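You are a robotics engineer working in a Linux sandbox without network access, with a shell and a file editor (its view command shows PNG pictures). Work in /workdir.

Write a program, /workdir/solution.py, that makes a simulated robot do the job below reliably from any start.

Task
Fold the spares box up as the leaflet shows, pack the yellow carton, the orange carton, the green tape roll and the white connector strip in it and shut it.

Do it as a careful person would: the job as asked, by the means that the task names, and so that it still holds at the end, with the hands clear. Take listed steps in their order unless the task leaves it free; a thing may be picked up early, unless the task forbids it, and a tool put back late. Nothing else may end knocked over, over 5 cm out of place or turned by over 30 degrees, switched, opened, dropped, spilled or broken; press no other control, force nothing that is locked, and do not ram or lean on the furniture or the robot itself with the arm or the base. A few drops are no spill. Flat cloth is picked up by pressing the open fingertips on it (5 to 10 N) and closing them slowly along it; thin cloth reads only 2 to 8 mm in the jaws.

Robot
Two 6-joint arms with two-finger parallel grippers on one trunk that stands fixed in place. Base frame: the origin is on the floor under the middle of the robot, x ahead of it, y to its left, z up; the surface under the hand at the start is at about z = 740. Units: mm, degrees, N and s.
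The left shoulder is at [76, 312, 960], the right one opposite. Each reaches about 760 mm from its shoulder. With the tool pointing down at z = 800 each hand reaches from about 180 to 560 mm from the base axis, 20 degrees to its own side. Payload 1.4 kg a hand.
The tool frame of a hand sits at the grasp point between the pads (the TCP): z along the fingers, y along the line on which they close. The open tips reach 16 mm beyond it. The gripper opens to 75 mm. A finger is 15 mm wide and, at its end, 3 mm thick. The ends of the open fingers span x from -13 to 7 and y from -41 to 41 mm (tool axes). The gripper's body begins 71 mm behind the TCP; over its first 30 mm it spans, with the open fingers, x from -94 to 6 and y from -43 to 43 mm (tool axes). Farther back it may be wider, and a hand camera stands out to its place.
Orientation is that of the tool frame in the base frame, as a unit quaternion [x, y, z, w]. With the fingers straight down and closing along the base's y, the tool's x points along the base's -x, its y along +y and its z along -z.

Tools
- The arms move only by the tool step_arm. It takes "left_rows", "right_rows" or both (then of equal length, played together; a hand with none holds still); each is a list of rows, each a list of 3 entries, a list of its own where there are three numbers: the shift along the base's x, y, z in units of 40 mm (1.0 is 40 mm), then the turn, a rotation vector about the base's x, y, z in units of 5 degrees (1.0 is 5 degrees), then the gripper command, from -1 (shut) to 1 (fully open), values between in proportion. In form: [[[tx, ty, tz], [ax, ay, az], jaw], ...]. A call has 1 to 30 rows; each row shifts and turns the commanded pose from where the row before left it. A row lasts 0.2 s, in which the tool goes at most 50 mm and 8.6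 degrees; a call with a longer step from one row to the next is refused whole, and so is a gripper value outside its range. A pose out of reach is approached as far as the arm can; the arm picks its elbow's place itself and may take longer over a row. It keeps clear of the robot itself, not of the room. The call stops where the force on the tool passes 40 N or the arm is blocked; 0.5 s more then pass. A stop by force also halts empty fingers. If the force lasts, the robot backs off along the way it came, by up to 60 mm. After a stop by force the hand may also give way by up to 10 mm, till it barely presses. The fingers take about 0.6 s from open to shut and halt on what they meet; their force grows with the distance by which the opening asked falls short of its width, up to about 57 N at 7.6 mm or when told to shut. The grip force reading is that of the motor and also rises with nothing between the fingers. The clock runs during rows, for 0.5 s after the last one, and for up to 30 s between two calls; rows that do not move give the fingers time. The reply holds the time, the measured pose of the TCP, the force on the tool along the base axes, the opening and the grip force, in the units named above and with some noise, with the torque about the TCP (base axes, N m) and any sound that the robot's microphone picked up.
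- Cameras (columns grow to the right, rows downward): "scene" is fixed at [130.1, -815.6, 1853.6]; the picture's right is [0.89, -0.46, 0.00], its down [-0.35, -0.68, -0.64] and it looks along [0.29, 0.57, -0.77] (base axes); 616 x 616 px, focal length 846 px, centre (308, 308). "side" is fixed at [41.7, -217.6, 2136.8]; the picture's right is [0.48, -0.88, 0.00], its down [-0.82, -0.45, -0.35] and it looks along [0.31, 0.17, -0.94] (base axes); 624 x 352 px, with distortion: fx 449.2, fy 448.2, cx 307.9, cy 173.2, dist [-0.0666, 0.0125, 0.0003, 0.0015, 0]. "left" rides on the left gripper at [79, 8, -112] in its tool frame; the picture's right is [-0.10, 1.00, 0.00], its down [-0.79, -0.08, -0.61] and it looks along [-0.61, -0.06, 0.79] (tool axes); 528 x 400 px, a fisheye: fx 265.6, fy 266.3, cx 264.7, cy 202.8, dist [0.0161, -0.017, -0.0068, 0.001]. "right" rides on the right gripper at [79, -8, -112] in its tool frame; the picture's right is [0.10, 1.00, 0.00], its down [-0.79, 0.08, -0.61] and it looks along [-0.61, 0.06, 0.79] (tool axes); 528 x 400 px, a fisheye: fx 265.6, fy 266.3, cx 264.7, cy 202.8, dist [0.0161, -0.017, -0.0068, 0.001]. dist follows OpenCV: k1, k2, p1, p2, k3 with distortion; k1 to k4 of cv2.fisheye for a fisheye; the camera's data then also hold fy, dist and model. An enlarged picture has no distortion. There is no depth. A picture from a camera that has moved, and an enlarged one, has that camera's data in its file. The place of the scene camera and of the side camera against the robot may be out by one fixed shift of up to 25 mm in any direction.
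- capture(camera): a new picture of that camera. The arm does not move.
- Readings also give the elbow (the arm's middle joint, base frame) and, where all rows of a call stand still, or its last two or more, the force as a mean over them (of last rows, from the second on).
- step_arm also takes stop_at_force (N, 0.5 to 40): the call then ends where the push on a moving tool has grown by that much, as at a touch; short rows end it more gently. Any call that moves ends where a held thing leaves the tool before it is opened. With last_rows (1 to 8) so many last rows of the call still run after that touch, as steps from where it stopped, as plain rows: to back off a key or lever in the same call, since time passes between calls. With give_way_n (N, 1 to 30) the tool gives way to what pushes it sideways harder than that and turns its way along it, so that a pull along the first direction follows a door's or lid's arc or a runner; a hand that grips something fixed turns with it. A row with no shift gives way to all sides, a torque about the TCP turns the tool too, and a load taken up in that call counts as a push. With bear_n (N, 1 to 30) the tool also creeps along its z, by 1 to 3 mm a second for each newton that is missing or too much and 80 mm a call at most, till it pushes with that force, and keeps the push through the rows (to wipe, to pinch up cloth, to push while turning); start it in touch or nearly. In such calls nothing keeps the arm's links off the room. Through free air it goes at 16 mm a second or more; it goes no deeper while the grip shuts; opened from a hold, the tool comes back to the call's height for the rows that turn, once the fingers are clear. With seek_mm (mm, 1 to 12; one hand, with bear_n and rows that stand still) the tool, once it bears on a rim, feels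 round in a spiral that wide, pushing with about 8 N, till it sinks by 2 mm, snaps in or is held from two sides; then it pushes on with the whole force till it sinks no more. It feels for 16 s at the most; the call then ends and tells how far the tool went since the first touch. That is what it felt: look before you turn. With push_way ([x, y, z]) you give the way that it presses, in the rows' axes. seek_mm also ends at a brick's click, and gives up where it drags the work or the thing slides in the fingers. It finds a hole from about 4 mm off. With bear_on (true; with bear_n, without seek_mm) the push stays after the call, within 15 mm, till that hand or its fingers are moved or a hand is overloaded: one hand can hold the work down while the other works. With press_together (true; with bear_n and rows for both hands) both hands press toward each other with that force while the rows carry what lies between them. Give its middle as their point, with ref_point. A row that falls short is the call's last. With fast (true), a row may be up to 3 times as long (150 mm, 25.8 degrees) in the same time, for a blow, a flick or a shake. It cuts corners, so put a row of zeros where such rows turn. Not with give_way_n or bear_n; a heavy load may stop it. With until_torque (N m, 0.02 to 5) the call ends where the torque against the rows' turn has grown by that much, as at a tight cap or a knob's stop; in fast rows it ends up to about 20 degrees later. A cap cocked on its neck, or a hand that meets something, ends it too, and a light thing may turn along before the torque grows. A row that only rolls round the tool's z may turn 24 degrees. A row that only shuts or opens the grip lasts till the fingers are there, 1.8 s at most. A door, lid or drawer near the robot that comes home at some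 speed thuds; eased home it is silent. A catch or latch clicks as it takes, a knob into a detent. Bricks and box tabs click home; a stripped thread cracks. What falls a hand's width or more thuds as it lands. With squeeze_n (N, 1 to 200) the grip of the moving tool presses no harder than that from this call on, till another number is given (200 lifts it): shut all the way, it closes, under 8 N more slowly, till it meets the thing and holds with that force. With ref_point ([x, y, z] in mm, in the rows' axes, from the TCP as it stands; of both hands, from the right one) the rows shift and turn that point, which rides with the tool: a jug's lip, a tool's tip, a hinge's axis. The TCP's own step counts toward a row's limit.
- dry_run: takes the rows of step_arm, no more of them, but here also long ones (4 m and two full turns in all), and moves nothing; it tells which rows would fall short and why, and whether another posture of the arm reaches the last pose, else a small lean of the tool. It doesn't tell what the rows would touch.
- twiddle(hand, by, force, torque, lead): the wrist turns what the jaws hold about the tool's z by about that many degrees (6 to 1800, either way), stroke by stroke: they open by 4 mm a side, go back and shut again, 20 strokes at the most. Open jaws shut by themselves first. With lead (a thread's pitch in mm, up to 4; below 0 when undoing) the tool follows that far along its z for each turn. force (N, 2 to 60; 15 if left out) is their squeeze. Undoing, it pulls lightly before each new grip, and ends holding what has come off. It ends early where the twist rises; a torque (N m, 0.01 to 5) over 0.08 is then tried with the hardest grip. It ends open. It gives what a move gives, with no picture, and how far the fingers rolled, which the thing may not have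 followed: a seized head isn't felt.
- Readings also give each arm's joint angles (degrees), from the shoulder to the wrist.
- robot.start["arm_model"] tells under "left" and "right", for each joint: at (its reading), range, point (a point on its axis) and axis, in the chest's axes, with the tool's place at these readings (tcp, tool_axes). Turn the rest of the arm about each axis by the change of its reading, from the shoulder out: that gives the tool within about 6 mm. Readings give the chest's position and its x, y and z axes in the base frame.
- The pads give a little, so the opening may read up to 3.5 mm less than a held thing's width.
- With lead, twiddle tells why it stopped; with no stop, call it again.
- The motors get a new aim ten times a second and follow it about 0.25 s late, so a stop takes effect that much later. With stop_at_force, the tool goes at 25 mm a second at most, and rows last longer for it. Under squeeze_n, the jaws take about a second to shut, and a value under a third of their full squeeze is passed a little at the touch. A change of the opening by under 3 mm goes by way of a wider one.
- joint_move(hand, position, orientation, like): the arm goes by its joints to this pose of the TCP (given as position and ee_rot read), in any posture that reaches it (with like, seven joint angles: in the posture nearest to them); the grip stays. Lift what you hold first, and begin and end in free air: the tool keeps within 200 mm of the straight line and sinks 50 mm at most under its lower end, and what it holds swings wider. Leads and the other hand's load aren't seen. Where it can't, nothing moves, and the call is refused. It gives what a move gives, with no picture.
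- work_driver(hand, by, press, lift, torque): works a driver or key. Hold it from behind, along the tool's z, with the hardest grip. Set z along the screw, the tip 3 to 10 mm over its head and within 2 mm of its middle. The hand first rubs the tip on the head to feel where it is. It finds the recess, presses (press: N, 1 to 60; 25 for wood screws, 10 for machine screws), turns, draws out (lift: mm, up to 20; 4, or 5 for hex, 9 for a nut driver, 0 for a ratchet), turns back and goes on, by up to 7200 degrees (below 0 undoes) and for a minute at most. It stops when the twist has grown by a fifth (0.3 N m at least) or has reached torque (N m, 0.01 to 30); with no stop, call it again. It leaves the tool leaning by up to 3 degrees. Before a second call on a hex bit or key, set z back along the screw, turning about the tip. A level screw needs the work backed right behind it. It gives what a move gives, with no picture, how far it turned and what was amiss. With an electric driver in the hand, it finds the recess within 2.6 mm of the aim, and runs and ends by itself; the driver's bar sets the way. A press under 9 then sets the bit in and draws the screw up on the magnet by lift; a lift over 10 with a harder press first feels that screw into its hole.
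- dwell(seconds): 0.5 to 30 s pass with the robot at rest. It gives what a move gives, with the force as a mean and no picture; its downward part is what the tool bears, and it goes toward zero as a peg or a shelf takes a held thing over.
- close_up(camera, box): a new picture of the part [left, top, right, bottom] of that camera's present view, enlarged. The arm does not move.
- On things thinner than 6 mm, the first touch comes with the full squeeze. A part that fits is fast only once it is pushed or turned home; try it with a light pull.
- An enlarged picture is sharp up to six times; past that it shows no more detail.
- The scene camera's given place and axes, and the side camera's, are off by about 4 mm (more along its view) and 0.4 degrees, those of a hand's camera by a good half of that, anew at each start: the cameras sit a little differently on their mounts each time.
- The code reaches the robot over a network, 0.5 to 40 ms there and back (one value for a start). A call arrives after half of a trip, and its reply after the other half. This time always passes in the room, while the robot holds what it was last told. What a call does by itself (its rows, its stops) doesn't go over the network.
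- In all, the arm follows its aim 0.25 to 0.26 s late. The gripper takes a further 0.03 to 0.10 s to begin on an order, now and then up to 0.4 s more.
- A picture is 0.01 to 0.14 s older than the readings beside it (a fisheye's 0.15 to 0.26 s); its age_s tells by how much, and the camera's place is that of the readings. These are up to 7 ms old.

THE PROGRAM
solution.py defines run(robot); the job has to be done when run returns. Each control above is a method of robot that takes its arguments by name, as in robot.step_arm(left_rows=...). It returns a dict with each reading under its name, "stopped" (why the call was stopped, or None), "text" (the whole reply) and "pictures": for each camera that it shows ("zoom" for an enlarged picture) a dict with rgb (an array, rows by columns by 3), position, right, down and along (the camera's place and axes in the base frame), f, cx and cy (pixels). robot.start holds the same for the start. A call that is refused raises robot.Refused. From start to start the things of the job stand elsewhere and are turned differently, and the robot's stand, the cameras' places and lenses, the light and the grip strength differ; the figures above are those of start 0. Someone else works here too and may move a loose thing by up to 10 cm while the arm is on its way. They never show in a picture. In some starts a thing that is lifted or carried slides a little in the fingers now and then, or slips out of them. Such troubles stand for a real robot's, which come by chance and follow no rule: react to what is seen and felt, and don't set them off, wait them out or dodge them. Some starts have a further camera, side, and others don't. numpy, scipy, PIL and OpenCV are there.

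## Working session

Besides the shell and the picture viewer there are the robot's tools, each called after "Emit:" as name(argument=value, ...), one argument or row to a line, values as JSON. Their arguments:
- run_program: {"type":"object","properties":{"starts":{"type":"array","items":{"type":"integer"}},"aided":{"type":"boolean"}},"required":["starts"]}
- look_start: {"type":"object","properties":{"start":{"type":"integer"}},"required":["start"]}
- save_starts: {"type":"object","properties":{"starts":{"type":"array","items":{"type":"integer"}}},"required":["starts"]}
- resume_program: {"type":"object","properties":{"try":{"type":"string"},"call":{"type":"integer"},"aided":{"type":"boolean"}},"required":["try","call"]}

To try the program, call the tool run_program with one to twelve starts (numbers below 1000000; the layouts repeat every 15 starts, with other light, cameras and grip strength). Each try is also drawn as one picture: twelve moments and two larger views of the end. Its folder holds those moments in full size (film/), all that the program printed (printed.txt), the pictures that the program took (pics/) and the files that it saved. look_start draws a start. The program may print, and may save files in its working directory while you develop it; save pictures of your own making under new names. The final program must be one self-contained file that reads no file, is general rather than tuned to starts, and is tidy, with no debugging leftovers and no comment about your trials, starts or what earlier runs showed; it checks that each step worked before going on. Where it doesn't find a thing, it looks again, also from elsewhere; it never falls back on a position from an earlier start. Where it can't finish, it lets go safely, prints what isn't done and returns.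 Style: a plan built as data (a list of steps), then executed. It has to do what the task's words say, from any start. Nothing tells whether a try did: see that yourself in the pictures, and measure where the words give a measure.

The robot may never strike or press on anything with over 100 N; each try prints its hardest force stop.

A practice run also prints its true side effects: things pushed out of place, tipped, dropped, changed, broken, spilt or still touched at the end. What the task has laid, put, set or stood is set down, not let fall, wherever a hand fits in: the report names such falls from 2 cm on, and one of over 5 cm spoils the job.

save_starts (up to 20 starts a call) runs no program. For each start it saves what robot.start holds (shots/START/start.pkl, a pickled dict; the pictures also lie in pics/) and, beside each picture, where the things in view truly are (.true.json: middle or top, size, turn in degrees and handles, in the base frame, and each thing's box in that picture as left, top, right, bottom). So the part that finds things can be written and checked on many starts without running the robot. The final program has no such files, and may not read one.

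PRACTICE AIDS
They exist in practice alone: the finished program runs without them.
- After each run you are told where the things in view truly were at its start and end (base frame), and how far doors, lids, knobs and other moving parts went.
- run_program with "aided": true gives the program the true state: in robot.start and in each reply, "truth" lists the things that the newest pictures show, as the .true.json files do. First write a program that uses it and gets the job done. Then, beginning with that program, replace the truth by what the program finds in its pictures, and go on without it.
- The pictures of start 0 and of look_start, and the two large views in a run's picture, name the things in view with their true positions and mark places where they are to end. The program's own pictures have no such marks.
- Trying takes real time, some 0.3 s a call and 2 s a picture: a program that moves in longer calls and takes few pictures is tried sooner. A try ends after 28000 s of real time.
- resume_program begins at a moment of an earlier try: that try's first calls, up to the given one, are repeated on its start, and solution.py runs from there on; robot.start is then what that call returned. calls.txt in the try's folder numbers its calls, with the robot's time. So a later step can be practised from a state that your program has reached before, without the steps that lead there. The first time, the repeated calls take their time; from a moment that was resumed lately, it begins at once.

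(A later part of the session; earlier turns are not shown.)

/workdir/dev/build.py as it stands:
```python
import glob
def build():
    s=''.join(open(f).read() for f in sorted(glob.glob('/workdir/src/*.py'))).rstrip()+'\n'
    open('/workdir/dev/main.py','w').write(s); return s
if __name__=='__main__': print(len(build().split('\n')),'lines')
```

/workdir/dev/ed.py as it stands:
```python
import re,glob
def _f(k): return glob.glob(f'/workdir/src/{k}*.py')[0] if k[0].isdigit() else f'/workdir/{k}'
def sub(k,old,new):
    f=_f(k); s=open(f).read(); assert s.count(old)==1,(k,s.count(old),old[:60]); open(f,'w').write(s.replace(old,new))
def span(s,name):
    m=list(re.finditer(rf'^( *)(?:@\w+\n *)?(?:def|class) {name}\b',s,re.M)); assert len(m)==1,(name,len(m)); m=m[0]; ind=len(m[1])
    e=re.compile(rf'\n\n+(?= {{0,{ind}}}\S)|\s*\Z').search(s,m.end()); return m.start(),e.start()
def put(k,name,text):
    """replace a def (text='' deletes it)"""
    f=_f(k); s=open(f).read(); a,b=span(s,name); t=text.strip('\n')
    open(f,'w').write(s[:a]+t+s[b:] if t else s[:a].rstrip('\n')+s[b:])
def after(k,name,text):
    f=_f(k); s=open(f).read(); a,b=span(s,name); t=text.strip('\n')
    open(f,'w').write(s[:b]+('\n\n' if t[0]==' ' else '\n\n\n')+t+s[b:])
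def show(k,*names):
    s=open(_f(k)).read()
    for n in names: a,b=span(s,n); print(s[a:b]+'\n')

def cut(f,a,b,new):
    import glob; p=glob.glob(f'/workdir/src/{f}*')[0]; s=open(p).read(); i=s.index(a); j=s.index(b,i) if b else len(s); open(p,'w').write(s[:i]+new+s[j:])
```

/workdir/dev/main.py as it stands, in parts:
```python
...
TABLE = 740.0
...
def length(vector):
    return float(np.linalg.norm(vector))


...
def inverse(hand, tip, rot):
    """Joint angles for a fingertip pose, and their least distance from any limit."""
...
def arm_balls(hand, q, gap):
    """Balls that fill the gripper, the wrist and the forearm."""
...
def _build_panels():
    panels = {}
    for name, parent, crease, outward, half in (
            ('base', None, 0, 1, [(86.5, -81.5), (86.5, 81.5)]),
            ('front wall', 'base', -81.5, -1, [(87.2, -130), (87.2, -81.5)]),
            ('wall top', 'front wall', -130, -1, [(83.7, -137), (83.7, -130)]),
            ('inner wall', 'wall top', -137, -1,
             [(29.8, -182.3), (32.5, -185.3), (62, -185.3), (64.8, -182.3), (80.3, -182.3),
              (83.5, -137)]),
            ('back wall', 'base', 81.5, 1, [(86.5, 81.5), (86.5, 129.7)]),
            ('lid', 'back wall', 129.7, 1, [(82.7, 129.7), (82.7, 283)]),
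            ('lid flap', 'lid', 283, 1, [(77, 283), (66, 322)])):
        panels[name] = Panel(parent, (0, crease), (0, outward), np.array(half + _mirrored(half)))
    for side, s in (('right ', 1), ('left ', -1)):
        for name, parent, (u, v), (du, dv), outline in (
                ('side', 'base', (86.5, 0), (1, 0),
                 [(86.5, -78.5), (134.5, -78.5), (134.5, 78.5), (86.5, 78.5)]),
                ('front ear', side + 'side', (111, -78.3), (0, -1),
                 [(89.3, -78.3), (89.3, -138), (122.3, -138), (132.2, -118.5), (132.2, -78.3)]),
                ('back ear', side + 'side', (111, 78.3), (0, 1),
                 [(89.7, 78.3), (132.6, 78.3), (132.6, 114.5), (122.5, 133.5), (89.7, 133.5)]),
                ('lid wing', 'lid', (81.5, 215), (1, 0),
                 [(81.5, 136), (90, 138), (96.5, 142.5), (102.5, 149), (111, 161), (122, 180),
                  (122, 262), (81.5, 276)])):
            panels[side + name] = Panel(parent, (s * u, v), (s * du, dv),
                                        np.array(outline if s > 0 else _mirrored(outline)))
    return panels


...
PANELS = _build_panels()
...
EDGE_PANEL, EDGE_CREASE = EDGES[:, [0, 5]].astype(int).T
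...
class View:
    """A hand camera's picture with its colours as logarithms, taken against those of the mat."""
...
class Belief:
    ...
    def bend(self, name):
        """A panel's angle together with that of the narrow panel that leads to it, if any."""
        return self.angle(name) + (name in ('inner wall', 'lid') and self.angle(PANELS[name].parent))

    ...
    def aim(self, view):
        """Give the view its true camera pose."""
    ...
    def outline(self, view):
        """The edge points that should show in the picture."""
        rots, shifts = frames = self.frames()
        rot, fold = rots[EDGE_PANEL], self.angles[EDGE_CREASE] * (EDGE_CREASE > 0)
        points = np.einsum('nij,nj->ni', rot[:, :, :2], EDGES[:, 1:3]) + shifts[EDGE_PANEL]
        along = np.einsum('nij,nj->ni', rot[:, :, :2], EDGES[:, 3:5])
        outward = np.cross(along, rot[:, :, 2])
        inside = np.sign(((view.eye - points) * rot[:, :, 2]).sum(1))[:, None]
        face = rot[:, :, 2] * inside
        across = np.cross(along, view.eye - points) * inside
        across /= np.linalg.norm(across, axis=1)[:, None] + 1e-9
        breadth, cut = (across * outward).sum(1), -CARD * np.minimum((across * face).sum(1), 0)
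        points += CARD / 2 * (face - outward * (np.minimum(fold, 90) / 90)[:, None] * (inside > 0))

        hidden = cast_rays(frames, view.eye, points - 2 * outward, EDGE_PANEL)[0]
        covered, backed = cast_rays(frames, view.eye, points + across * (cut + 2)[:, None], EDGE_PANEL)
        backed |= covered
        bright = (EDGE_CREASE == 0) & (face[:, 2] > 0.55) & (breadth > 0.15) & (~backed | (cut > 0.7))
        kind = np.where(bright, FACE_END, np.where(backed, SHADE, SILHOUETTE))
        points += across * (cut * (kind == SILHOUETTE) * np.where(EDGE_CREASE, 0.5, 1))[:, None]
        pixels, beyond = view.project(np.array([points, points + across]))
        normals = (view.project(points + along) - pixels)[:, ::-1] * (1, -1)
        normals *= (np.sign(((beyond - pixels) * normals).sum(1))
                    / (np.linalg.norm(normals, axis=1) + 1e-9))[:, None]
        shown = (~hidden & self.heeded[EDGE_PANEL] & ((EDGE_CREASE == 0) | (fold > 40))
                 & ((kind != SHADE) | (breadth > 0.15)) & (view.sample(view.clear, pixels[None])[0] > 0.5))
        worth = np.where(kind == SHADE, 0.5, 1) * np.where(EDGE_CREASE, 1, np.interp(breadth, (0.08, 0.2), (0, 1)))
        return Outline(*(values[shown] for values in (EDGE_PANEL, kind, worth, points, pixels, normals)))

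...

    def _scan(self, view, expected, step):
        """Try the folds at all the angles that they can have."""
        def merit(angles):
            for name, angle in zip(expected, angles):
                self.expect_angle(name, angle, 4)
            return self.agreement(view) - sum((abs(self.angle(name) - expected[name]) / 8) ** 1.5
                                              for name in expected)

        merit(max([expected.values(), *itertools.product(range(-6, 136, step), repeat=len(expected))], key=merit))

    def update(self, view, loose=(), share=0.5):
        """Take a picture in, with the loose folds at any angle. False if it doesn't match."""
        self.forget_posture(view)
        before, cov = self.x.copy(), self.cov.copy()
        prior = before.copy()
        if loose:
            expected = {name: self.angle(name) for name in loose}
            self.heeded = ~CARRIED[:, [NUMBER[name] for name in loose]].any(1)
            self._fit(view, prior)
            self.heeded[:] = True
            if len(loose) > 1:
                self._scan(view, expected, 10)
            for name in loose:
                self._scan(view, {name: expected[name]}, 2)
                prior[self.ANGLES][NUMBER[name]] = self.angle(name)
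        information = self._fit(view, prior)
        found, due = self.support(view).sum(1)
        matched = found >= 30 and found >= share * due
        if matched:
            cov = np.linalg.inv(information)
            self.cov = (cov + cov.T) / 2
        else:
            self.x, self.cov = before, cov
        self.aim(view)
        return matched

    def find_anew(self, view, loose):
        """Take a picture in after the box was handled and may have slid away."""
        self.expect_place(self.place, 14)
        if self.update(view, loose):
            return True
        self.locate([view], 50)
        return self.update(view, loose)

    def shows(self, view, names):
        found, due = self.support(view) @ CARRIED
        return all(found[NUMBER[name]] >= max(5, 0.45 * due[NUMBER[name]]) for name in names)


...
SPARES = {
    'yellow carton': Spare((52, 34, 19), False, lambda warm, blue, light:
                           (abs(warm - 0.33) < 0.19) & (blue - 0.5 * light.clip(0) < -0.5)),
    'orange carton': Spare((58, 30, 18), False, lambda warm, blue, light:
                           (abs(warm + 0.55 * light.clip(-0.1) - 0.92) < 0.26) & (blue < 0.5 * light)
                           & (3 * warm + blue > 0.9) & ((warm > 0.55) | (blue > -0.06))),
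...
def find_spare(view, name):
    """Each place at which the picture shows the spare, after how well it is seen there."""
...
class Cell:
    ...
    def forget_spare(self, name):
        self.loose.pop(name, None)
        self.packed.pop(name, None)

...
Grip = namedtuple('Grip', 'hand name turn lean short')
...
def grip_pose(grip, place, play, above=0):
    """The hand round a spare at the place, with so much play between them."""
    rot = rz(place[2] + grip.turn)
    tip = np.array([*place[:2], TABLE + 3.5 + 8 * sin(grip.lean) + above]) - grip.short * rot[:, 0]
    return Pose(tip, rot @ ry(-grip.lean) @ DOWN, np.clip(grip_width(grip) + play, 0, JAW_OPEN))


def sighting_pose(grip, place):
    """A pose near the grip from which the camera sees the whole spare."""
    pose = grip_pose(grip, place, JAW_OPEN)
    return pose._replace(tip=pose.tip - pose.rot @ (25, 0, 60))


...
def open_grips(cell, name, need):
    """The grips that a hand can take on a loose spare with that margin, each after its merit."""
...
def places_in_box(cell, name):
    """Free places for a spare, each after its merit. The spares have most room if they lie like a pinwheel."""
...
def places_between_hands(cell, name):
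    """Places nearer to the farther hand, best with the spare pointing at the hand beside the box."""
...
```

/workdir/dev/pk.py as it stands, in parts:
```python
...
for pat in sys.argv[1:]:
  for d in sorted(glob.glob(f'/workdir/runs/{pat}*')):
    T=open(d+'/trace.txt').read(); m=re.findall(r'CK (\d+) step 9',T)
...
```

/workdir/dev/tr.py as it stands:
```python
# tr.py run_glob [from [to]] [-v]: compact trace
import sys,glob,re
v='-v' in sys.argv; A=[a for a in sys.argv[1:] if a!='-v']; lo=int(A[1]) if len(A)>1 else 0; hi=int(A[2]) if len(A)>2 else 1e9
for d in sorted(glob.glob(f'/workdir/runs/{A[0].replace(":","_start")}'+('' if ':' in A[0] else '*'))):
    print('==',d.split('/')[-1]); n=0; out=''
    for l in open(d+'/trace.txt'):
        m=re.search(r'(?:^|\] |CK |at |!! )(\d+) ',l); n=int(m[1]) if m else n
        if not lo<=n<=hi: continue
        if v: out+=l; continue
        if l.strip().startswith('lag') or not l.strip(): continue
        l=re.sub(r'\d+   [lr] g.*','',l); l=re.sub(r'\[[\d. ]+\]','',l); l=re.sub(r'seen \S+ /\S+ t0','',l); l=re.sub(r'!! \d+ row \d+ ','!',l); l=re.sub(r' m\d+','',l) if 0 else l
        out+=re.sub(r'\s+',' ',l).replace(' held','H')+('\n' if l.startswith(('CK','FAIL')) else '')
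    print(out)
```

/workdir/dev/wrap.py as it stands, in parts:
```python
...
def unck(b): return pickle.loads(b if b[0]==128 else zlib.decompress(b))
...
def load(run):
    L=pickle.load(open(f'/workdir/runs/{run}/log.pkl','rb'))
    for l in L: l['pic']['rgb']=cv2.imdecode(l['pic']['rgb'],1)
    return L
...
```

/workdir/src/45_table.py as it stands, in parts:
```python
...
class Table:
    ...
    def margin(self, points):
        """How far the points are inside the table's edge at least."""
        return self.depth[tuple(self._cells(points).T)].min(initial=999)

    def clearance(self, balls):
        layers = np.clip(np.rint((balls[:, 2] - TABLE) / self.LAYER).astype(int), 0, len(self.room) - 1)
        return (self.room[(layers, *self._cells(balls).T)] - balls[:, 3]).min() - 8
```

View /workdir/dev/a.png

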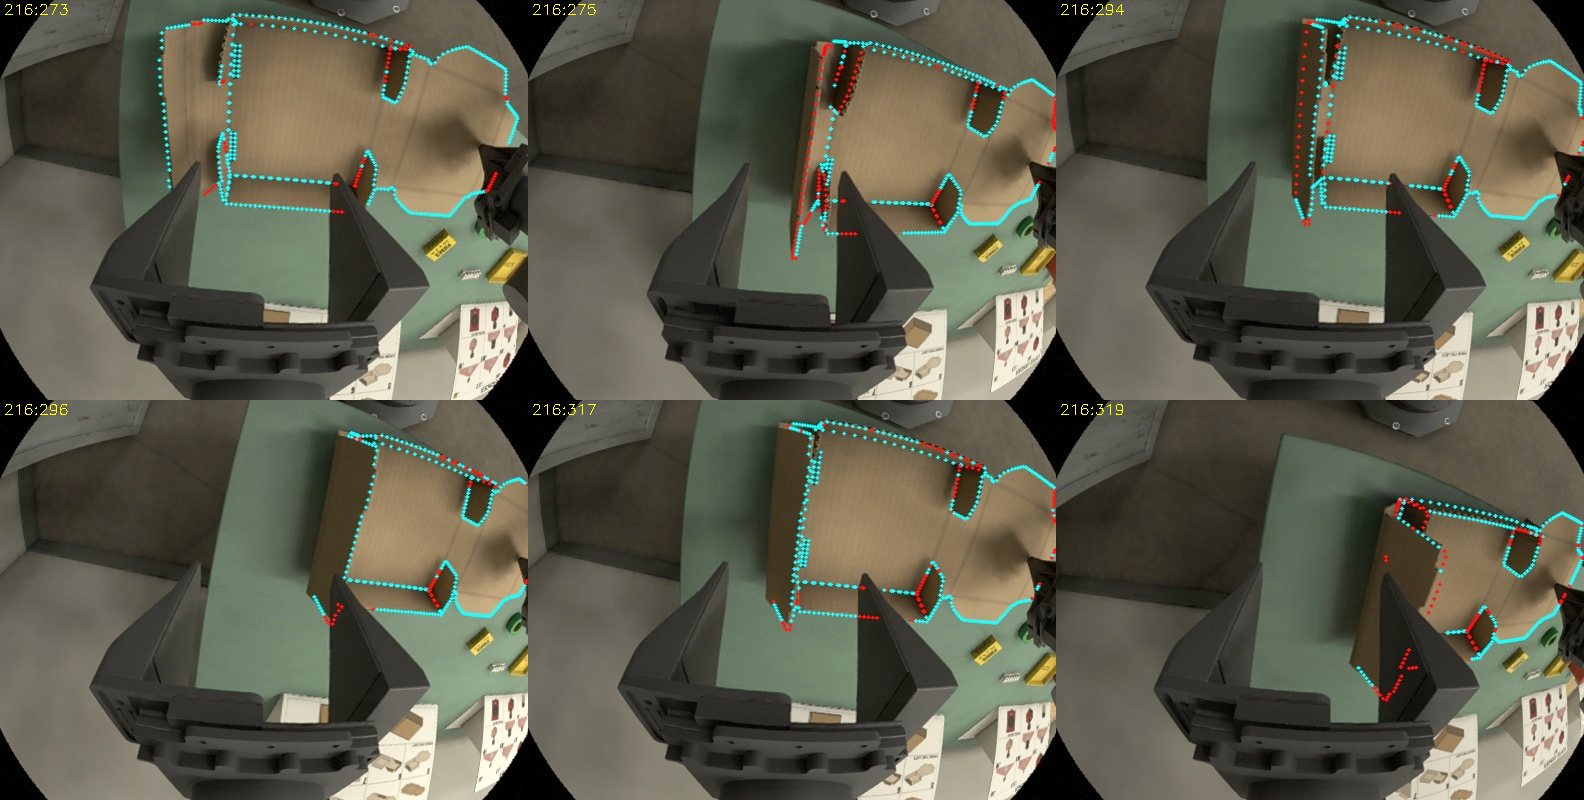

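```bash
cd /workdir/dev; export OMP_NUM_THREADS=1 OPENBLAS_NUM_THREADS=1; cp main.py /tmp/main_old.py; python3 - <<'EOF'
from ed import *
sub('40',"((EDGE_CREASE == 0) | (fold > 40))","((EDGE_CREASE == 0) | (fold > 40) | ~backed)")
EOF
python3 build.py; cp main.py /tmp/main_a.py
python3 - <<'EOF'
from ed import *
sub('40','''    def _scan(self, view, expected, step):
        """Try the folds at all the angles that they can have."""''','''    def _scan(self, view, expected):
        """Try the folds at all the angles that they can have, together coarsely and each one finely."""''')
sub('40','''        merit(max([expected.values(), *itertools.product(range(-6, 136, step), repeat=len(expected))], key=merit))
''','''        singly = ({**expected, name: angle}.values() for name in expected for angle in range(-6, 136, 2))
        merit(max([*singly, *itertools.product(range(-6, 136, 10), repeat=len(expected))], key=merit))
''')
sub('40',"self._scan(view, expected, 10)","self._scan(view, expected)")
sub('40',"self._scan(view, {name: expected[name]}, 2)","self._scan(view, {name: expected[name]})")
EOF
python3 build.py; cp main.py /tmp/main_b.py
cat > ev.py <<'EOF'
# ev.py variant filter runs... : replay inspect views offline with a variant of main
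import sys,importlib.util,pickle,glob,time,os
import numpy as np,cv2
sp=importlib.util.spec_from_file_location('main',sys.argv[1]); M=importlib.util.module_from_spec(sp); sys.modules['main']=M; sp.loader.exec_module(M)
flt=sys.argv[2]; R={}; t0=time.time()
for pat in sys.argv[3:]:
  for d in sorted(glob.glob(f'/workdir/runs/{pat}*')):
    prev=None
    for l in pickle.load(open(d+'/log.pkl','rb')):
        lo=l.get('loose')
        if not lo or (flt!='all' and not any(flt in x for x in lo)): continue
        l['pic']['rgb']=cv2.imdecode(l['pic']['rgb'],1); v=M.View(l['pic'],l['hand'],l['motors'],l['way']); B=pickle.loads(l['belief'])
        ok=B.find_anew(v,lo) and B.shows(v,lo)
        T=l['truth']; e={}
        for k in lo:
            ks=[k]+([M.PANELS[k].parent] if k in('inner wall','lid') else [])
            if all(x in T for x in ks): e[k]=B.bend(k)-sum(T[x]['now'] for x in ks)
        R[d.split('/')[-1],l['n']]=(ok,lo,e)
pickle.dump(R,open(sys.argv[1]+'.pkl','wb'))
from collections import defaultdict
E=defaultdict(list)
for ok,lo,e in R.values():
    for k in e:
        if ok: E[k.replace('left ','').replace('right ',''),len(lo)].append(abs(e[k]))
print(sys.argv[1],len(R),'ok',sum(r[0] for r in R.values()),'%.0fs'%(time.time()-t0),{k:(len(x),round(float(np.median(x)),1),int((np.array(x)>6).sum())) for k,x in E.items()})
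EOF
(python3 ev.py /tmp/main_old.py 'front wall' 119 125; python3 ev.py /tmp/main_a.py 'front wall' 119 125) & python3 ev.py /tmp/main_b.py 'front wall' 119 125; wait
```

```text
2189 lines
2190 lines
/tmp/main_old.py 48 ok 47 68s {('front wall', 2): (40, 2.3, 15), ('inner wall', 2): (47, 11.4, 33)}
/tmp/main_b.py 48 ok 47 94s {('front wall', 2): (40, 1.5, 4), ('inner wall', 2): (47, 10.8, 26)}
/tmp/main_a.py 48 ok 47 68s {('front wall', 2): (40, 2.3, 15), ('inner wall', 2): (47, 11.4, 32)}
```

```bash
cd /workdir/dev; python3 - <<'EOF'
import pickle
A=pickle.load(open('/tmp/main_old.py.pkl','rb')); B=pickle.load(open('/tmp/main_b.py.pkl','rb'))
for k in A: print(k[0][-3:],k[1],*[[round(x) for x in R[k][2].values()] for R in (A,B)],end=' | ')
EOF
```

```text
t75 316 [1, -1] [1, -1] | t75 365 [1, 12] [1, 11] | t77 393 [1, -2] [1, -2] | t77 446 [0, 12] [0, 12] | t78 306 [-5] [-5] | t78 390 [7, 13] [-2, 12] | t79 330 [-8] [0] | t79 408 [8, 12] [-2, 11] | t80 309 [3, -5] [0, -1] | t80 362 [10, 14] [2, 11] | t81 355 [2, -4] [0, 0] | t81 409 [10, 13] [2, 12] | t83 319 [2, -3] [2, -3] | t83 375 [5, 11] [2, 12] | t85 262 [9, -16] [1, -2] | t85 316 [10, 12] [2, 11] | t88 257 [-3] [3] | t88 327 [6, 13] [-2, 12] | t89 276 [3, -5] [3, -5] | t89 328 [-2, 13] [-2, 13] | 211 273 [10, -19] [0, -1] | 211 329 [-1, 13] [-1, 14] | 212 258 [2, -4] [2, -4] | 212 323 [0, 0] [0, 0] | 212 325 [1, 11] [1, 11] | 213 282 [9] [5] | 213 349 [-1, 11] [-1, 11] | 214 322 [-5] [2] | 214 387 [41, 108] [41, 108] | 214 389 [34, 125] [34, 125] | 216 271 [13, -24] [2, -3] | 216 273 [13, -24] [12, -22] | 216 396 [0, 13] [-1, 13] | 217 262 [2, -4] [-1, 2] | 217 316 [1, 11] [1, 11] | 218 304 [14, -25] [4, -6] | 218 306 [14, -25] [13, -25] | 218 386 [-1, 12] [-1, 12] | 219 264 [1, -2] [1, -2] | 219 318 [-2, 14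] [-2, 14] | 221 283 [-5, 8] [1, -2] | 221 333 [8, 13] [2, 12] | 222 246 [-5] [-4] | 222 302 [2, 10] [2, 10] | 223 278 [7] [-4] | 223 346 [-1, 12] [-1, 12] | 224 251 [1, -1] [0, 0] | 224 303 [2, 11] [-1, 11] | 
```

```bash
cd /workdir/dev; export OMP_NUM_THREADS=1 OPENBLAS_NUM_THREADS=1; (python3 ev.py /tmp/main_old.py all 125 > /tmp/ev_old.txt; python3 ev.py /tmp/main_b.py all 125 > /tmp/ev_b.txt) >/dev/null 2>&1 &
cd /workdir/dev; python3 tr.py 125:213 515 700 | cut -c1-600; python3 tr.py 125:212 530 700 | cut -c1-700;  python3 tr.py 125:224 598 800 | cut -c1-900; cat ../src/20_arm.py | head -60; grep -A8 '^SPARES' ../src/*.py
```

```text
== 125_start213
[r lf m332] 518 lf=59/61 CK 518 step 8 
[l pick yello t0 l0 s0] 527 True gap 33.4 0,0,0 / 429,260,50 z806 t0 -> box 41,-22,90 537 390,14,272 / 398,17,-88 z752 t0 [l pick orang t0 l12 s0] 552 True gap 29.2 0,0,0 / 533,210,4 z812 t1 -> box -29,-33,180 560 462,31,362 / 460,34,2 z752 t0 [l pick green t240 l0 s0] 570 True gap 48.0 0,0,0 / 430,155,-94 z811 t0 -> box 35,45,330 578 400,-50,512 / 403,-45,-51 z752 t0 FAILED at 580 no hand can take the white connector strip 
586 lf=59/? FAILED at 587 no hand can take the white connector strip 
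593 lf=59/? FAILED at 594 no hand can take the white connector strip 
600 lf=59/? FAILED at 601 no hand can take the white connector strip 
607 lf=59/? FAILED at 608 no hand can take the white connector strip 
UNDONE 9 no hand can take the white connector strip 
== 125_start212
[l lf m315H] 535 lf=61/? CK 535 step 8 
[r pick green t210 l24 s0] 548 True gap 47.0 0,0,0 / 412,130,124 z812 t0 -> box 35,-25,60 557 522,-251,91 / 534,-240,31 z752 t0 [l pick orang t0 l34 s0] 570 True gap 28.8 0,0,0 / 552,133,44 z804 t2 -> table 315,70,240 577 315,70,240 / 313,77,-119 z749 t0 [r pick orang t0 l12 s0] 589 True gap 29.2 0,0,0 / 320,83,-121 z810 t2 -> box -29,-33,0 597 475,-287,31 / 479,-282,-148 z752 t0 [l pick yello t90 l0 s0] 613 True gap 51.7 0,0,0 / 519,181,177 z810 t0 -> table 315,70,210 620 315,70,210 / 315,77,-148 z749 t0 [r pick yello t90 l0 s0] 632 True gap 51.6 0,0,0 / 303,95,-147 z804 t0 -> box 32,51,180 641 485,-184,211 / 491,-175,32 z752 t0 [l pick white t180 l46 s16] 646 False gap 74.4 0,0,0 / 742,197
656 lf=62/? FAILED at 657 no hand can take the white connector strip 
663 lf=62/? FAILED at 664 no hand can take the white connector strip 
670 lf=62/? FAILED at 671 no hand can take the white connector strip 
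677 lf=62/? FAILED at 678 no hand can take the white connector strip 
UNDONE 9 no hand can take the white connector strip 
== 125_start224
[l lf m340] 601 lf=60/61 CK 601 step 8 
[r pick yello t0 l0 s0] 611 True gap 33.5 0,0,0 / 372,100,131 z803 t1 -> box -32,-31,0 619 411,-293,10 / 406,-292,-169 z752 t0 [r pick green t0 l34 s0] !(right): theH thing left the tool 634 True gap 20.6 0,0,0 / 456,97,158 z749 t0 -> box 35,-25,300 642 474,-273,310 / 456,97,158 z749 t0 LOST [r pick green t300 l24 s0] 662 True gap 48.0 0,0,0 / 450,97,157 z814 t1 -> box -35,45,330 669 400,-216,340 / 395,-214,32 z752 t0 [l pick white t0 l24 s0] 685 True gap 18.7 0,0,0 / 546,189,-162 z814 t0 -> table 350,105,60 691 350,105,60 / 346,114,-118 z748 t0 [r pick white t0 l24 s0] 703 True gap 19.4 0,0,0 / 344,98,-118 z808 t1 -> box 48,-18,90 711 494,-263,100 / 496,-265,-78 z751 t0 [l pick orang t180 l46 s16] !(left): force 40 N 723 False gap 49.7 0,0,0 / 816,95,-17 z749 t0 NOFIT 726 FAILED at 726 no hand can take the orange carton 
732 lf=60/? FAILED at 733 no hand can take the orange carton 
739 lf=60/? FAILED at 740 no hand can take the orange carton 
746 lf=60/? FAILED at 747 no hand can take the orange carton 
753 lf=60/? FAILED at 754 no hand can take the orange carton 
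UNDONE 9 no hand can take the orange carton 
# ---------------------------------------------------------------- arm model

SIDE = {'left': 1, 'right': -1}
OTHER = {'left': 'right', 'right': 'left'}
JOINT_LOW = np.array([-148.0, -88, 2, -88, 2, -118])
JOINT_HIGH = np.array([173.0, 118, 175, 88, 178, 118])
JOINT_FRICTION = np.array([0.4, 1.5, 0.95, 1.1, 1.05, 1.0])  # as lag behind the aim
JOINT_STIFFNESS = np.array([80.0, 80, 80, 10, 10, 10]) * RAD  # N m per degree
TIP = np.array([0.0, 0.0, 16.0])  # the fingertips in the tool frame
PALM = np.array([-94.0, 0.0, -87.0])  # the far edge of the gripper's body, from the fingertips
EYE = np.array([79.0, 0.0, -128.0])  # the hand's camera, from the fingertips
WRIST_TO_TIP = np.array([44.0, 0.0, 182.3])
UPPER_ARM, FOREARM = 264.0, 252.24
JAW_OPEN = 75.0

Chain = namedtuple('Chain', 'tip rot points axes wrist')


def forward(hand, q):
    """Fingertip pose, with a point on each joint's axis and that axis."""
    s = SIDE[hand]
    root = np.array([60.0, 300 * s, 960])
    swing = rz(-s * q[0])
    shoulder = root + 20 * swing[:, 0]
    elbow = shoulder + swing @ ry(q[1]) @ [0, 0, UPPER_ARM]
    pitch = elbow + swing @ ry(q[1] + q[2] - 90) @ [245, 0, 60]
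    wrist = swing @ ry(q[1] + q[2] + q[3] - 180)
    centre = pitch - 74 * wrist[:, 2]
    rot = wrist @ rx(s * (q[4] - 90)) @ rz(s * q[5]) @ DOWN
    points = np.array([root, shoulder, elbow, pitch, centre, centre])
    axes = np.array([-s * UP, *[swing[:, 1]] * 3, s * wrist[:, 0], -s * rot[:, 2]])
    return Chain(centre + rot @ WRIST_TO_TIP, rot, points, axes, wrist)


def inverse(hand, tip, rot):
    """Joint angles for a fingertip pose, and their least distance from any limit."""
    s = SIDE[hand]
    x, y, z = tip - rot @ WRIST_TO_TIP - (60, 300 * s, 960)
    azimuth = atan(y, x)
    m = rz(-azimuth) @ rot @ DOWN
    pitch = atan(m[0, 2], m[2, 2])
    lean = atan(-m[1, 2], math.hypot(m[1, 0], m[1, 1]))
    out = math.hypot(x, y) - 20 + 74 * sin(pitch)
    z += 74 * cos(pitch)
    bend = (out * out + z * z - UPPER_ARM ** 2 - FOREARM ** 2) / (2 * UPPER_ARM * FOREARM)
    bend = math.acos(min(1.0, max(-1.0, bend))) / RAD
    q2 = atan(out, z) - atan(FOREARM * sin(bend), UPPER_ARM + FOREARM * cos(bend))
    q3 = bend + 13.76
    q = np.array([-s * azimuth, q2, q3, pitch - q2 - q3 + 180, 90 + s * lean,
                  s * atan(m[1, 0], m[1, 1])])
    stretch = UPPER_ARM + FOREARM - math.hypot(out, z)
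    return q, min(stretch / 2, (q - JOINT_LOW).min(), (JOINT_HIGH - q).min())


def joint_torques(chain, point, force):
    """Torque (N m) about each joint of a force that acts at a point of the hand."""
    return (np.cross(point - chain.points, force) * chain.axes).sum(1) / 1000


def _row_of_balls(start, end, radius, count):
../src/45_table.py:SPARES = {
../src/45_table.py-    'yellow carton': Spare((52, 34, 19), False, lambda warm, blue, light:
../src/45_table.py-                           (abs(warm - 0.33) < 0.19) & (blue - 0.5 * light.clip(0) < -0.5)),
../src/45_table.py-    'orange carton': Spare((58, 30, 18), False, lambda warm, blue, light:
../src/45_table.py-                           (abs(warm + 0.55 * light.clip(-0.1) - 0.92) < 0.26) & (blue < 0.5 * light)
../src/45_table.py-                           & (3 * warm + blue > 0.9) & ((warm > 0.55) | (blue > -0.06))),
../src/45_table.py-    'green tape roll': Spare((47, 47, 19), True, lambda warm, blue, light:
../src/45_table.py-                             (warm < 0.05) & (blue < -0.05) & (warm + blue - 0.3 * light.clip(0) < -0.27)),
../src/45_table.py-    'white connector strip': Spare((60, 20, 17), False, lambda warm, blue, light:
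```

```bash
cd /workdir/dev; export OMP_NUM_THREADS=1 OPENBLAS_NUM_THREADS=1; cat > t.py <<'EOF'
from wrap import *
import glob
# moves of spares (truth) not by our hands: list of distinct positions per spare
for d in sorted(glob.glob('/workdir/runs/11[89]_*')+glob.glob('/workdir/runs/125_*')):
    L=pickle.load(open(d+'/log.pkl','rb')); out=[]
    for n in SPARES:
        H=[]
        for l in L:
            t=l['truth'].get(n)
            if t and t['centre'][2]<750.5 and (not H or length(np.array(t['centre'][:2])-H[-1][1])>12): H.append((l['n'],np.array(t['centre'][:2]),t['yaw']))
        if len(H)>1: out.append(n[0]+':'+'>'.join('%d@%d,%d,%d'%(h[0],*h[1],h[2]) for h in H))
    print(d.split('/')[-1][4:],*out)
EOF
python3 t.py; grep -A3 'pick orang t180' ../runs/125_start224/trace.txt | cut -c1-300; sed -n 712,726p ../runs/125_start224/calls.txt | cut -c1-150
```

```text
start60 g:4@645,43,128>614@663,37,145>658@323,124,74>677@356,174,-127>695@318,140,-13>712@357,175,-121>730@320,140,-11>747@357,177,-100>767@322,141,34>783@359,171,-68>801@324,143,-61>818@353,176,-156>837@320,141,-17>856@360,173,156>875@322,142,138>892@361,175,41>911@315,134,150>925@355,174,89
start61 y:4@675,52,-114>613@282,52,178 o:4@428,148,-177>572@281,-2,58
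start63 g:4@404,168,-93>205@401,181,-100
start64 o:4@463,66,-63>317@362,345,-90 g:4@603,177,12>1208@626,173,13 w:4@623,52,62>1248@625,34,53
start67 y:4@537,178,167>580@380,74,62 o:4@496,292,-88>612@454,216,-91>631@377,69,-178 w:4@610,119,164>539@374,70,61
start68 y:4@283,121,-126>548@265,23,-122 o:4@642,174,-139>671@268,1,59 g:4@619,99,-11>630@262,2,-161 w:4@515,103,79>588@268,4,29
start69 y:4@521,165,-141>607@274,3,28
start70 o:4@494,104,-81>626@512,140,-87>645@279,75,-151>648@327,64,-152>651@353,58,-151
start71 w:4@615,41,-178>551@285,4,59
start72
start73 o:4@338,177,48>212@395,200,58
start74 y:4@357,113,131>209@621,250,180>694@349,77,62 o:4@723,91,-16>730@346,67,-120 g:4@465,114,155>232@626,146,-165>649@347,69,-148 w:4@542,188,-163>608@348,70,-179
start75 o:4@475,176,-90>622@320,144,-150
start77 y:4@523,201,176>754@317,74,121 o:4@554,128,44>110@556,140,41>712@317,76,-119 w:4@742,197,1>790@313,64,-119
start78 g:4@404,168,-93>285@318,190,-92
start79 o:4@463,66,-63>297@365,343,-91
start80 y:4@394,245,-91>586@342,115,-180>598@419,83,178 o:4@607,140,73>679@345,111,1 w:4@508,228,36>638@342,114,0
start81 g:4@502,213,167>629@390,204,160 w:4@630,299,-80>665@390,205,179
start83 o:4@642,174,-139>773@306,4,60 g:4@619,99,-11>698@567,122,-8>719@305,4,-134>722@285,26,-135>731@269,44,-135 w:4@515,103,79>658@303,5,0
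start85
start88
start89 o:4@723,91,-16>626@340,66,-119 w:4@542,188,-163>587@346,77,-180
start211 y:4@675,52,-114>578@327,91,-151
start212 y:4@523,201,176>622@315,77,-148 o:4@554,128,44>383@566,137,40>579@313,77,-119
start213
start214 o:4@463,66,-63>288@364,344,-89
start216 y:4@566,127,-19>474@585,131,-15>632@599,134,-10>702@388,227,58>722@449,229,58>738@386,-140,29 w:4@630,299,-80>654@399,206,-121
start217 y:4@537,178,167>579@376,71,61 o:4@496,292,-88>619@374,71,61 w:4@610,119,164>536@376,69,61
start218 o:4@642,174,-139>645@267,7,59 g:4@619,99,-11>687@268,5,-132 w:4@515,103,79>602@268,6,61
start219 y:4@521,165,-141>610@275,0,59 o:4@353,222,-65>572@279,3,-121
start221 w:4@615,41,-178>578@274,6,60
start222
start223
start224 o:4@723,91,-16>726@816,95,-17 g:4@465,114,155>636@456,97,158 w:4@542,188,-163>693@346,114,-118
[l pick orang t180 l46 s16]    !! 723 row 4 (left): force 40 N  
      lag l 0,-9,10,-4,1,1 mm -1,8,45 q 17,74,47,14,91,2 g50/50
723 False gap 49.7 0,0,0 / 816,95,-17 z749 t0    NOFIT 726 [0. 0.]

712 1702.3 s step_arm
713 1702.4 s capture
714 1705.8 s step_arm
715 1711.6 s step_arm
716 1711.6 s capture
717 1713.2 s step_arm
718 1714.3 s step_arm
719 1715.4 s step_arm
720 1716.6 s step_arm
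721 1718.1 s step_arm
722 1722.1 s step_arm
723 1723.7 s step_arm
724 1728.1 s step_arm
725 1729.0 s step_arm
726 1729.0 s capture
```

```bash
cd /workdir/dev; export OMP_NUM_THREADS=1 OPENBLAS_NUM_THREADS=1; cat > t.py <<'EOF'
from wrap import *
import os; os.chdir('/tmp')
W='white connector strip'
c,tr=unck(pickle.load(open('/workdir/runs/125_start213/ck.pkl','rb'))[518])
print(c.loose,c.belief.place)
for n,p in (('yellow carton',(41,-22,90)),('orange carton',(-29,-33,180)),('green tape roll',(35,45,330))): c.forget_spare(n); c.packed[n]=np.array(p,float)
G=list(open_grips(c,W,1)); print([(round(m),g.hand[0],*g[2:]) for m,g in G])
P=list(places_in_box(c,W)); print([(round(m),*p.round()) for m,p in P].__str__().replace('np.float64',''))
print(len(list(places_between_hands(c,W))))
c,tr=unck(pickle.load(open('/workdir/runs/125_start212/ck.pkl','rb'))[535])
print(c.loose[W]); 
for l in load('125_start212'):
    if l['n']>642 and l['n']<660:
        v=View(l['pic'],l['hand'],l['motors'],l['way']); B=pickle.loads(l['belief']); B.aim(v); print(l['n'],l['hand'],[(round(q,1),p) for q,p in find_spare(v,W)],l['truth'].get(W,{}).get('centre'))
EOF
python3 t.py; sed -n 60,100p ../src/20_arm.py; cat /tmp/ev_*.txt
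```

```text
{'white connector strip': array([594.6, 149. , 126.8]), 'orange carton': array([532.2, 213.2, 184.2]), 'yellow carton': array([412.3, 237.4,  50.5]), 'green tape roll': array([402.9, 161.7,  88. ])} [428.8  -3.5 182. ]
[]
[(63, (-36.0), (10.0), (0.0)), (58, (-35.0), (10.0), (30.0)), (57, (-35.0), (10.0), (150.0)), (63, (-36.0), (10.0), (180.0)), (58, (-35.0), (10.0), (210.0)), (57, (-35.0), (10.0), (330.0)), (80, (-36.0), (45.0), (0.0)), (81, (-35.0), (31.0), (30.0)), (86, (-42.0), (24.0), (60.0)), (94, (-56.0), (25.0), (90.0)), (86, (-42.0), (24.0), (120.0)), (81, (-35.0), (31.0), (150.0)), (80, (-36.0), (45.0), (180.0)), (81, (-35.0), (31.0), (210.0)), (86, (-42.0), (24.0), (240.0)), (94, (-56.0), (25.0), (270.0)), (86, (-42.0), (24.0), (300.0)), (81, (-35.0), (31.0), (330.0)), (87, (-36.0), (58.0), (0.0)), (87, (-35.0), (44.0), (30.0)), (93, (-42.0), (37.0), (60.0)), (102, (-56.0), (38.0), (90.0)), (93, (-42.0), (37.0), (120.0)), (87, (-35.0), (44.0), (150.0)), (87, (-36.0), (58.0), (180.0)), (87, (-35.0), (44.0), (210.0)), (93, (-42.0), (37.0), (240.0)), (102, (-56.0), (38.0), (270.0)), (93, (-42.0), (37.0), (300.0)), (87, (-35.0), (44.0), (330.0)), (91, (-36.0), (66.0), (0.0)), (91, (-35.0), (52.0), (30.0)), (97, (-42.0), (45.0), (60.0)), (106, (-56.0), (46.0), (90.0)), (97, (-42.0), (45.0), (120.0)), (91, (-35.0), (52.0), (150.0)), (91, (-36.0), (66.0), (180.0)), (91, (-35.0), (52.0), (210.0)), (97, (-42.0), (45.0), (240.0)), (106, (-56.0), (46.0), (270.0)), (97, (-42.0), (45.0), (300.0)), (91, (-35.0), (52.0), (330.0)), (83, (-28.0), (10.0), (0.0)), (78, (-27.0), (10.0), (30.0)), (77, (-27.0), (10.0), (150.0)), (83, (-28.0), (10.0), (180.0)), (78, (-27.0), (10.0), (210.0)), (77, (-27.0), (10.0), (330.0)), (92, (-28.0), (45.0), (0.0)), (95, (-27.0), (31.0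), (30.0)), (106, (-34.0), (24.0), (60.0)), (113, (-48.0), (25.0), (90.0)), (106, (-34.0), (24.0), (120.0)), (101, (-27.0), (31.0), (150.0)), (92, (-28.0), (45.0), (180.0)), (95, (-27.0), (31.0), (210.0)), (106, (-34.0), (24.0), (240.0)), (113, (-48.0), (25.0), (270.0)), (106, (-34.0), (24.0), (300.0)), (101, (-27.0), (31.0), (330.0)), (102, (-28.0), (58.0), (0.0)), (102, (-27.0), (44.0), (30.0)), (113, (-34.0), (37.0), (60.0)), (122, (-48.0), (38.0), (90.0)), (113, (-34.0), (37.0), (120.0)), (103, (-27.0), (44.0), (150.0)), (102, (-28.0), (58.0), (180.0)), (102, (-27.0), (44.0), (210.0)), (113, (-34.0), (37.0), (240.0)), (122, (-48.0), (38.0), (270.0)), (113, (-34.0), (37.0), (300.0)), (103, (-27.0), (44.0), (330.0)), (88, (-28.0), (66.0), (0.0)), (88, (-27.0), (52.0), (30.0)), (94, (-34.0), (45.0), (60.0)), (103, (-48.0), (46.0), (90.0)), (94, (-34.0), (45.0), (120.0)), (82, (-27.0), (52.0), (150.0)), (88, (-28.0), (66.0), (180.0)), (88, (-27.0), (52.0), (210.0)), (94, (-34.0), (45.0), (240.0)), (103, (-48.0), (46.0), (270.0)), (94, (-34.0), (45.0), (300.0)), (82, (-27.0), (52.0), (330.0)), (74, (-15.0), (10.0), (0.0)), (70, (-14.0), (10.0), (30.0)), (78, (-14.0), (10.0), (150.0)), (74, (-15.0), (10.0), (180.0)), (70, (-14.0), (10.0), (210.0)), (78, (-14.0), (10.0), (330.0)), (98, (-21.0), (24.0), (60.0)), (108, (-35.0), (25.0), (90.0)), (101, (-21.0), (24.0), (120.0)), (78, (-14.0), (31.0), (150.0)), (98, (-21.0), (24.0), (240.0)), (108, (-35.0), (25.0), (270.0)), (101, (-21.0), (24.0), (300.0)), (78, (-14.0), (31.0), (330.0)), (106, (-21.0), (37.0), (60.0)), (116, (-35.0), (38.0), (90.0)), (107, (-21.0), (37.0), (120.0)), (106, (-21.0), (37.0), (240.0)), (116, (-35.0), (38.0), (270.0)), (107, (-21.0), (37.0), (300.0)), (87, (-21.0), (45.0), (60.0)), (96, (-35.0), (46.0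), (90.0)), (87, (-21.0), (45.0), (120.0)), (87, (-21.0), (45.0), (240.0)), (96, (-35.0), (46.0), (270.0)), (87, (-21.0), (45.0), (300.0)), (75, (0.0), (24.0), (120.0)), (75, (0.0), (24.0), (300.0))]
560
[737.9 188.9  -0.4]
643 right [] [742.0, 197.0, 748.0]
646 left [] [742.0, 197.0, 748.0]
649 left [] [742.0, 197.0, 748.0]
651 left [(np.float64(3.3), array([739.4, 179.8, 178.8])), (np.float64(3.3), array([739.4, 179.8, 178.8])), (np.float64(3.3), array([739.4, 179.8, 178.8]))] [742.0, 197.0, 748.0]
656 right [] [742.0, 197.0, 748.0]
def _row_of_balls(start, end, radius, count):
    return [[*p, radius] for p in np.linspace(start, end, count)]


FINGER_BALLS = np.array(_row_of_balls((1, 2, -6), (1, 12, -78), 6, 5)
                        + _row_of_balls((-8, 2, -6), (-86, 12, -78), 6, 7))
HAND_BALLS = np.array(
    [[x, y, -96, 13] for x in (-82, -57, -31, -6) for y in (-31, 0, 31)]
    + _row_of_balls((-44, 0, -125), (-44, 0, -200), 31, 4)
    + _row_of_balls((0, 0, -140), (60, 0, -140), 9, 3) + [[88, 0, -139, 26]])
WRIST_BALLS = np.array([[65, 0, 0, 46], [25, 0, 50, 44], [0, 0, 74, 44]], float)


def hand_balls(tip, rot, gap):
    """Balls (x, y, z, radius) that fill the gripper and its camera."""
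    finger = FINGER_BALLS + (0, gap / 2, 0, 0)
    balls = np.vstack([finger, finger * (1, -1, 1, 1), HAND_BALLS])
    balls[:, :3] = balls[:, :3] @ rot.T + tip
    return balls


def arm_balls(hand, q, gap):
    """Balls that fill the gripper, the wrist and the forearm."""
    chain = forward(hand, q)
    wrist = WRIST_BALLS.copy()
    wrist[:, :3] = wrist[:, :3] @ chain.wrist.T + chain.points[4]
    return np.vstack([hand_balls(chain.tip, chain.rot, gap), wrist,
                      _row_of_balls(chain.points[3], chain.points[2], 40, 6)])


def clearance(first, second):
    return (cdist(first[:, :3], second[:, :3]) - first[:, 3:] - second[:, 3]).min()


def shelf_clearance(balls):
    """Distance from the shelf on which the arms stand."""
    ahead = np.maximum(balls[:, 0] - 177, 0)
    above = np.maximum(abs(balls[:, 2] - 848) - 35, 0)
    return (np.hypot(ahead, above) - balls[:, 3]).min()
```

```bash
cd /workdir/dev; export OMP_NUM_THREADS=1 OPENBLAS_NUM_THREADS=1; cat > t.py <<'EOF'
from wrap import *
import os; os.chdir('/tmp')
W='white connector strip'
def whyg(c,name,hand='left'):
    place=c.loose[name]
    for turn_,lean,short in itertools.product((0,90,180,270),(0,12,24,34,41,46),(0,16)):
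        if short and (lean<40 or turn_%180): continue
        g=Grip(hand,name,turn_,lean,short); o=[]
        for p in (grip_pose(g,place,20),sighting_pose(g,place)):
            q,m=inverse(hand,p.tip,p.rot); b=arm_balls(hand,q,p.gap); body=b[b[:,3]>6]
            o.append((round(m),round(c.table.clearance(b)),round((body[:,2]-body[:,3]).min()-TABLE),round(min(99,c.table.margin(b[b[:,2]<TABLE+9])))))
        if o[0][0]>-8: print(g[2:],o)
c,tr=unck(pickle.load(open('/workdir/runs/125_start213/ck.pkl','rb'))[518]); whyg(c,W)
c,tr=unck(pickle.load(open('/workdir/runs/125_start212/ck.pkl','rb'))[535]); c.loose[W]=np.array([739.4,179.8,178.8]); print(); whyg(c,W)
L={l['n']:l for l in load('125_start212')}; A=L[646]['pic']['rgb']
L={l['n']:l for l in load('125_start213')}; B=L[[n for n in L if 538<n<552][-1]]['pic']['rgb']
cv2.imwrite('/workdir/dev/a.png',np.hstack([A,B])[...,::-1])
EOF
python3 t.py; cat ../src/45_table.py | sed -n 15,130p
```

```text
(90, 0, 0) [(-6, -7, 87, 99), (-3, 12, 147, 99)]
(180, 12, 0) [(-6, -14, 86, 99), (-16, -4, 145, 99)]
(180, 24, 0) [(15, -14, 72, 99), (10, -8, 137, 99)]
(180, 34, 0) [(32, -14, 48, 99), (32, 22, 112, 99)]
(180, 41, 0) [(43, -14, 30, 99), (46, 29, 92, 99)]
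(180, 41, 16) [(48, -14, 30, 99), (51, 16, 92, 99)]
(180, 46, 0) [(50, -14, 17, 99), (56, 17, 76, 99)]
(180, 46, 16) [(55, -9, 17, 99), (55, 11, 76, 99)]
(270, 12, 0) [(-7, -16, 86, 99), (-16, -14, 145, 99)]
(270, 24, 0) [(9, 1, 72, 99), (4, 6, 137, 99)]
(270, 34, 0) [(21, 1, 48, 99), (19, 36, 112, 99)]
(270, 41, 0) [(29, -3, 30, 99), (29, 27, 92, 99)]
(270, 46, 0) [(34, -3, 17, 99), (36, 27, 76, 99)]

(180, 41, 16) [(-2, 11, 30, 99), (5, 1, 92, 99)]
(180, 46, 0) [(-1, 10, 17, 99), (10, 1, 76, 99)]
(180, 46, 16) [(7, 10, 17, 99), (18, 1, 76, 99)]
                           (abs(warm + 0.55 * light.clip(-0.1) - 0.92) < 0.26) & (blue < 0.5 * light)
                           & (3 * warm + blue > 0.9) & ((warm > 0.55) | (blue > -0.06))),
    'green tape roll': Spare((47, 47, 19), True, lambda warm, blue, light:
                             (warm < 0.05) & (blue < -0.05) & (warm + blue - 0.3 * light.clip(0) < -0.27)),
    'white connector strip': Spare((60, 20, 17), False, lambda warm, blue, light:
                                   (abs(warm - 0.21) < 0.1) & (abs(blue - 0.08) < 0.12) & (light > -0.45))}


def spare_rim(name, place, inset=0):
    """Points round the foot of a spare that lies at the place."""
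    spare, angles = SPARES[name], np.arange(16) * np.pi / 8
    rim = np.c_[np.cos(angles), np.sin(angles), 0 * angles]
    if not spare.round:
        rim /= abs(rim).max(1)[:, None]
    return at_place(rim * (np.divide(spare.size, 2) - inset), place) + TABLE * UP


def spare_balls(name, place):
    radius = SPARES[name].size[2] / 2
    return np.c_[spare_rim(name, place, radius) + radius * UP, [radius] * 16]


def _overlap(view, blob, name, place):
    """How well the outline of a blob agrees with that of a spare at the place, from 0 to 1."""
    rim = spare_rim(name, place)
    hull = cv2.convexHull(view.project(np.vstack([rim, rim + SPARES[name].size[2] * UP])).astype('f4'))
    common = cv2.intersectConvexConvex(hull, blob)[0]
    return common / (cv2.contourArea(hull) + cv2.contourArea(blob) - common)


def _patches(view, name):
    """Outlines of the spare's colour, and of whatever lies on the mat and has much of that colour."""
    small = np.ones((3, 3), 'u1')
    coloured = SPARES[name].coloured(view.warm, view.blue, view.light) & (view.clear > 0)
    mask, with_shade = (cv2.morphologyEx((coloured & (view.light > least)).astype('u1'), cv2.MORPH_OPEN, small)
                        for least in (-1, -2))
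    parts, _ = ndimage.label(ndimage.binary_erosion(~view.mat, small))
    share = np.bincount(parts.ravel(), mask.ravel()) / np.bincount(parts.ravel()).clip(1)
    closed, with_shade = (cv2.morphologyEx(image, cv2.MORPH_CLOSE, small, iterations=2) for image in (mask, with_shade))
    for image in (mask, closed, ndimage.binary_propagation(mask, mask=with_shade), (share > 0.2)[parts]):
        yield from cv2.findContours(image.astype('u1'), cv2.RETR_EXTERNAL, cv2.CHAIN_APPROX_SIMPLE)[0]


def find_spare(view, name):
    """Each place at which the picture shows the spare, after how well it is seen there."""
    spare = SPARES[name]
    cells = view.project(GRID + spare.size[2] / 2 * UP)
    for contour in _patches(view, name):
        hull = cv2.convexHull(contour)
        if cv2.contourArea(hull) < 120:
            continue
        filled = cv2.fillPoly(np.zeros(view.mat.shape, 'u1'), [hull], 1)
        covered = GRID[view.sample(filled, cells) > 0.5, :2].astype('f4')
        if (not 0.5 < len(covered) * CELL ** 2 / spare.size[0] / spare.size[1] < 3
                or filled[2:-2, 2:-2].sum() < filled.sum()):
            continue
        round_it = cv2.dilate(filled, np.ones((13, 13), 'u1')) > cv2.dilate(filled, np.ones((5, 5), 'u1'))
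        ground = (view.mat | view.card)[round_it].mean()
        if ground < 0.3 or view.clear[round_it].mean() < 0.85:
            continue
        middle, sides, angle = cv2.minAreaRect(covered)
        blob = cv2.convexHull((hull + [(-0.5, 0), (0.5, 0), (0, -0.5), (0, 0.5)]).reshape(-1, 2).astype('f4'))
        start = np.array([*middle, angle + 90 * (sides[1] > sides[0])])
        fit = optimize.minimize(lambda place: -_overlap(view, blob, name, place), start, method='Nelder-Mead',
                                options={'initial_simplex': start + np.eye(4, 3) * (4, 4, 15),
                                         'xatol': 0.2, 'fatol': 0.002})
        if -fit.fun > 0.7:
            yield (-fit.fun - 0.7) * math.sqrt(cv2.contourArea(blob)) * min(1, ground / 0.3 - 1), fit.x


class Table:
    """Where the table ends, and what stands on it apart from the things of the job."""

    LAYER = 10

    def __init__(self, views, rims):
        mats = [ndimage.binary_opening(view.mat, iterations=2).astype('f4') for view in views]
        free = np.array([sum(view.sample(mat, view.project(GRID + height * UP)) for view, mat in zip(views, mats))
                         > 0.5 for height in range(0, 301, self.LAYER)])
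        own = np.zeros(GRID.shape[:2], 'u1')
        for rim in rims:
            cv2.fillPoly(own, [self._cells(rim)[:, ::-1].copy()], 1)
        parts, _ = ndimage.label(ndimage.binary_opening(free[0], iterations=2) | ndimage.binary_dilation(own))
        mat = free[0] & np.isin(parts, parts[own > 0])
        top = cv2.fillPoly(np.zeros_like(own), [cv2.convexHull(cv2.findNonZero(mat.astype('u1')))], 1)
        self.depth = CELL * (ndimage.distance_transform_edt(top) - ndimage.distance_transform_edt(1 - top) - 2)
        unknown = (self.depth >= 15) & ~ndimage.binary_dilation(own, iterations=3)
        free[0] = ~ndimage.binary_opening(unknown & ~free[0])
        free = np.logical_or.accumulate(free)
        free[:4] &= ~(unknown & self._small_things(views))
        self.room = ndimage.distance_transform_edt(free, (self.LAYER, CELL, CELL)).clip(0, 255).astype('u1')

    @staticmethod
    def _small_things(views):
        """Small islands in the smooth mat, since shiny things take on its colour."""
        covered, disc = True, cv2.getStructuringElement(cv2.MORPH_ELLIPSE, (21, 21))
        for view in views:
            smooth = cv2.morphologyEx(view.light, cv2.MORPH_GRADIENT, np.ones((3, 3), 'u1')) < 0.17
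            bare = cv2.morphologyEx(cv2.medianBlur((view.mat & smooth).astype('u1'), 3), cv2.MORPH_OPEN, disc)
            covered &= view.sample(bare, view.project(GRID + 8 * UP)) < 0.5
        parts, _ = ndimage.label(ndimage.binary_opening(covered))
        return np.bincount(parts.ravel())[parts] < 100

    @staticmethod
    def _cells(points):
        cells = np.rint((points[:, :2] - GRID[0, 0, :2]) / CELL).astype('i4')
        return np.clip(cells, 0, np.array(GRID.shape[:2], 'i4') - 1)

    def margin(self, points):
        """How far the points are inside the table's edge at least."""
        return self.depth[tuple(self._cells(points).T)].min(initial=999)

    def clearance(self, balls):
        layers = np.clip(np.rint((balls[:, 2] - TABLE) / self.LAYER).astype(int), 0, len(self.room) - 1)
        return (self.room[(layers, *self._cells(balls).T)] - balls[:, 3]).min() - 8
```

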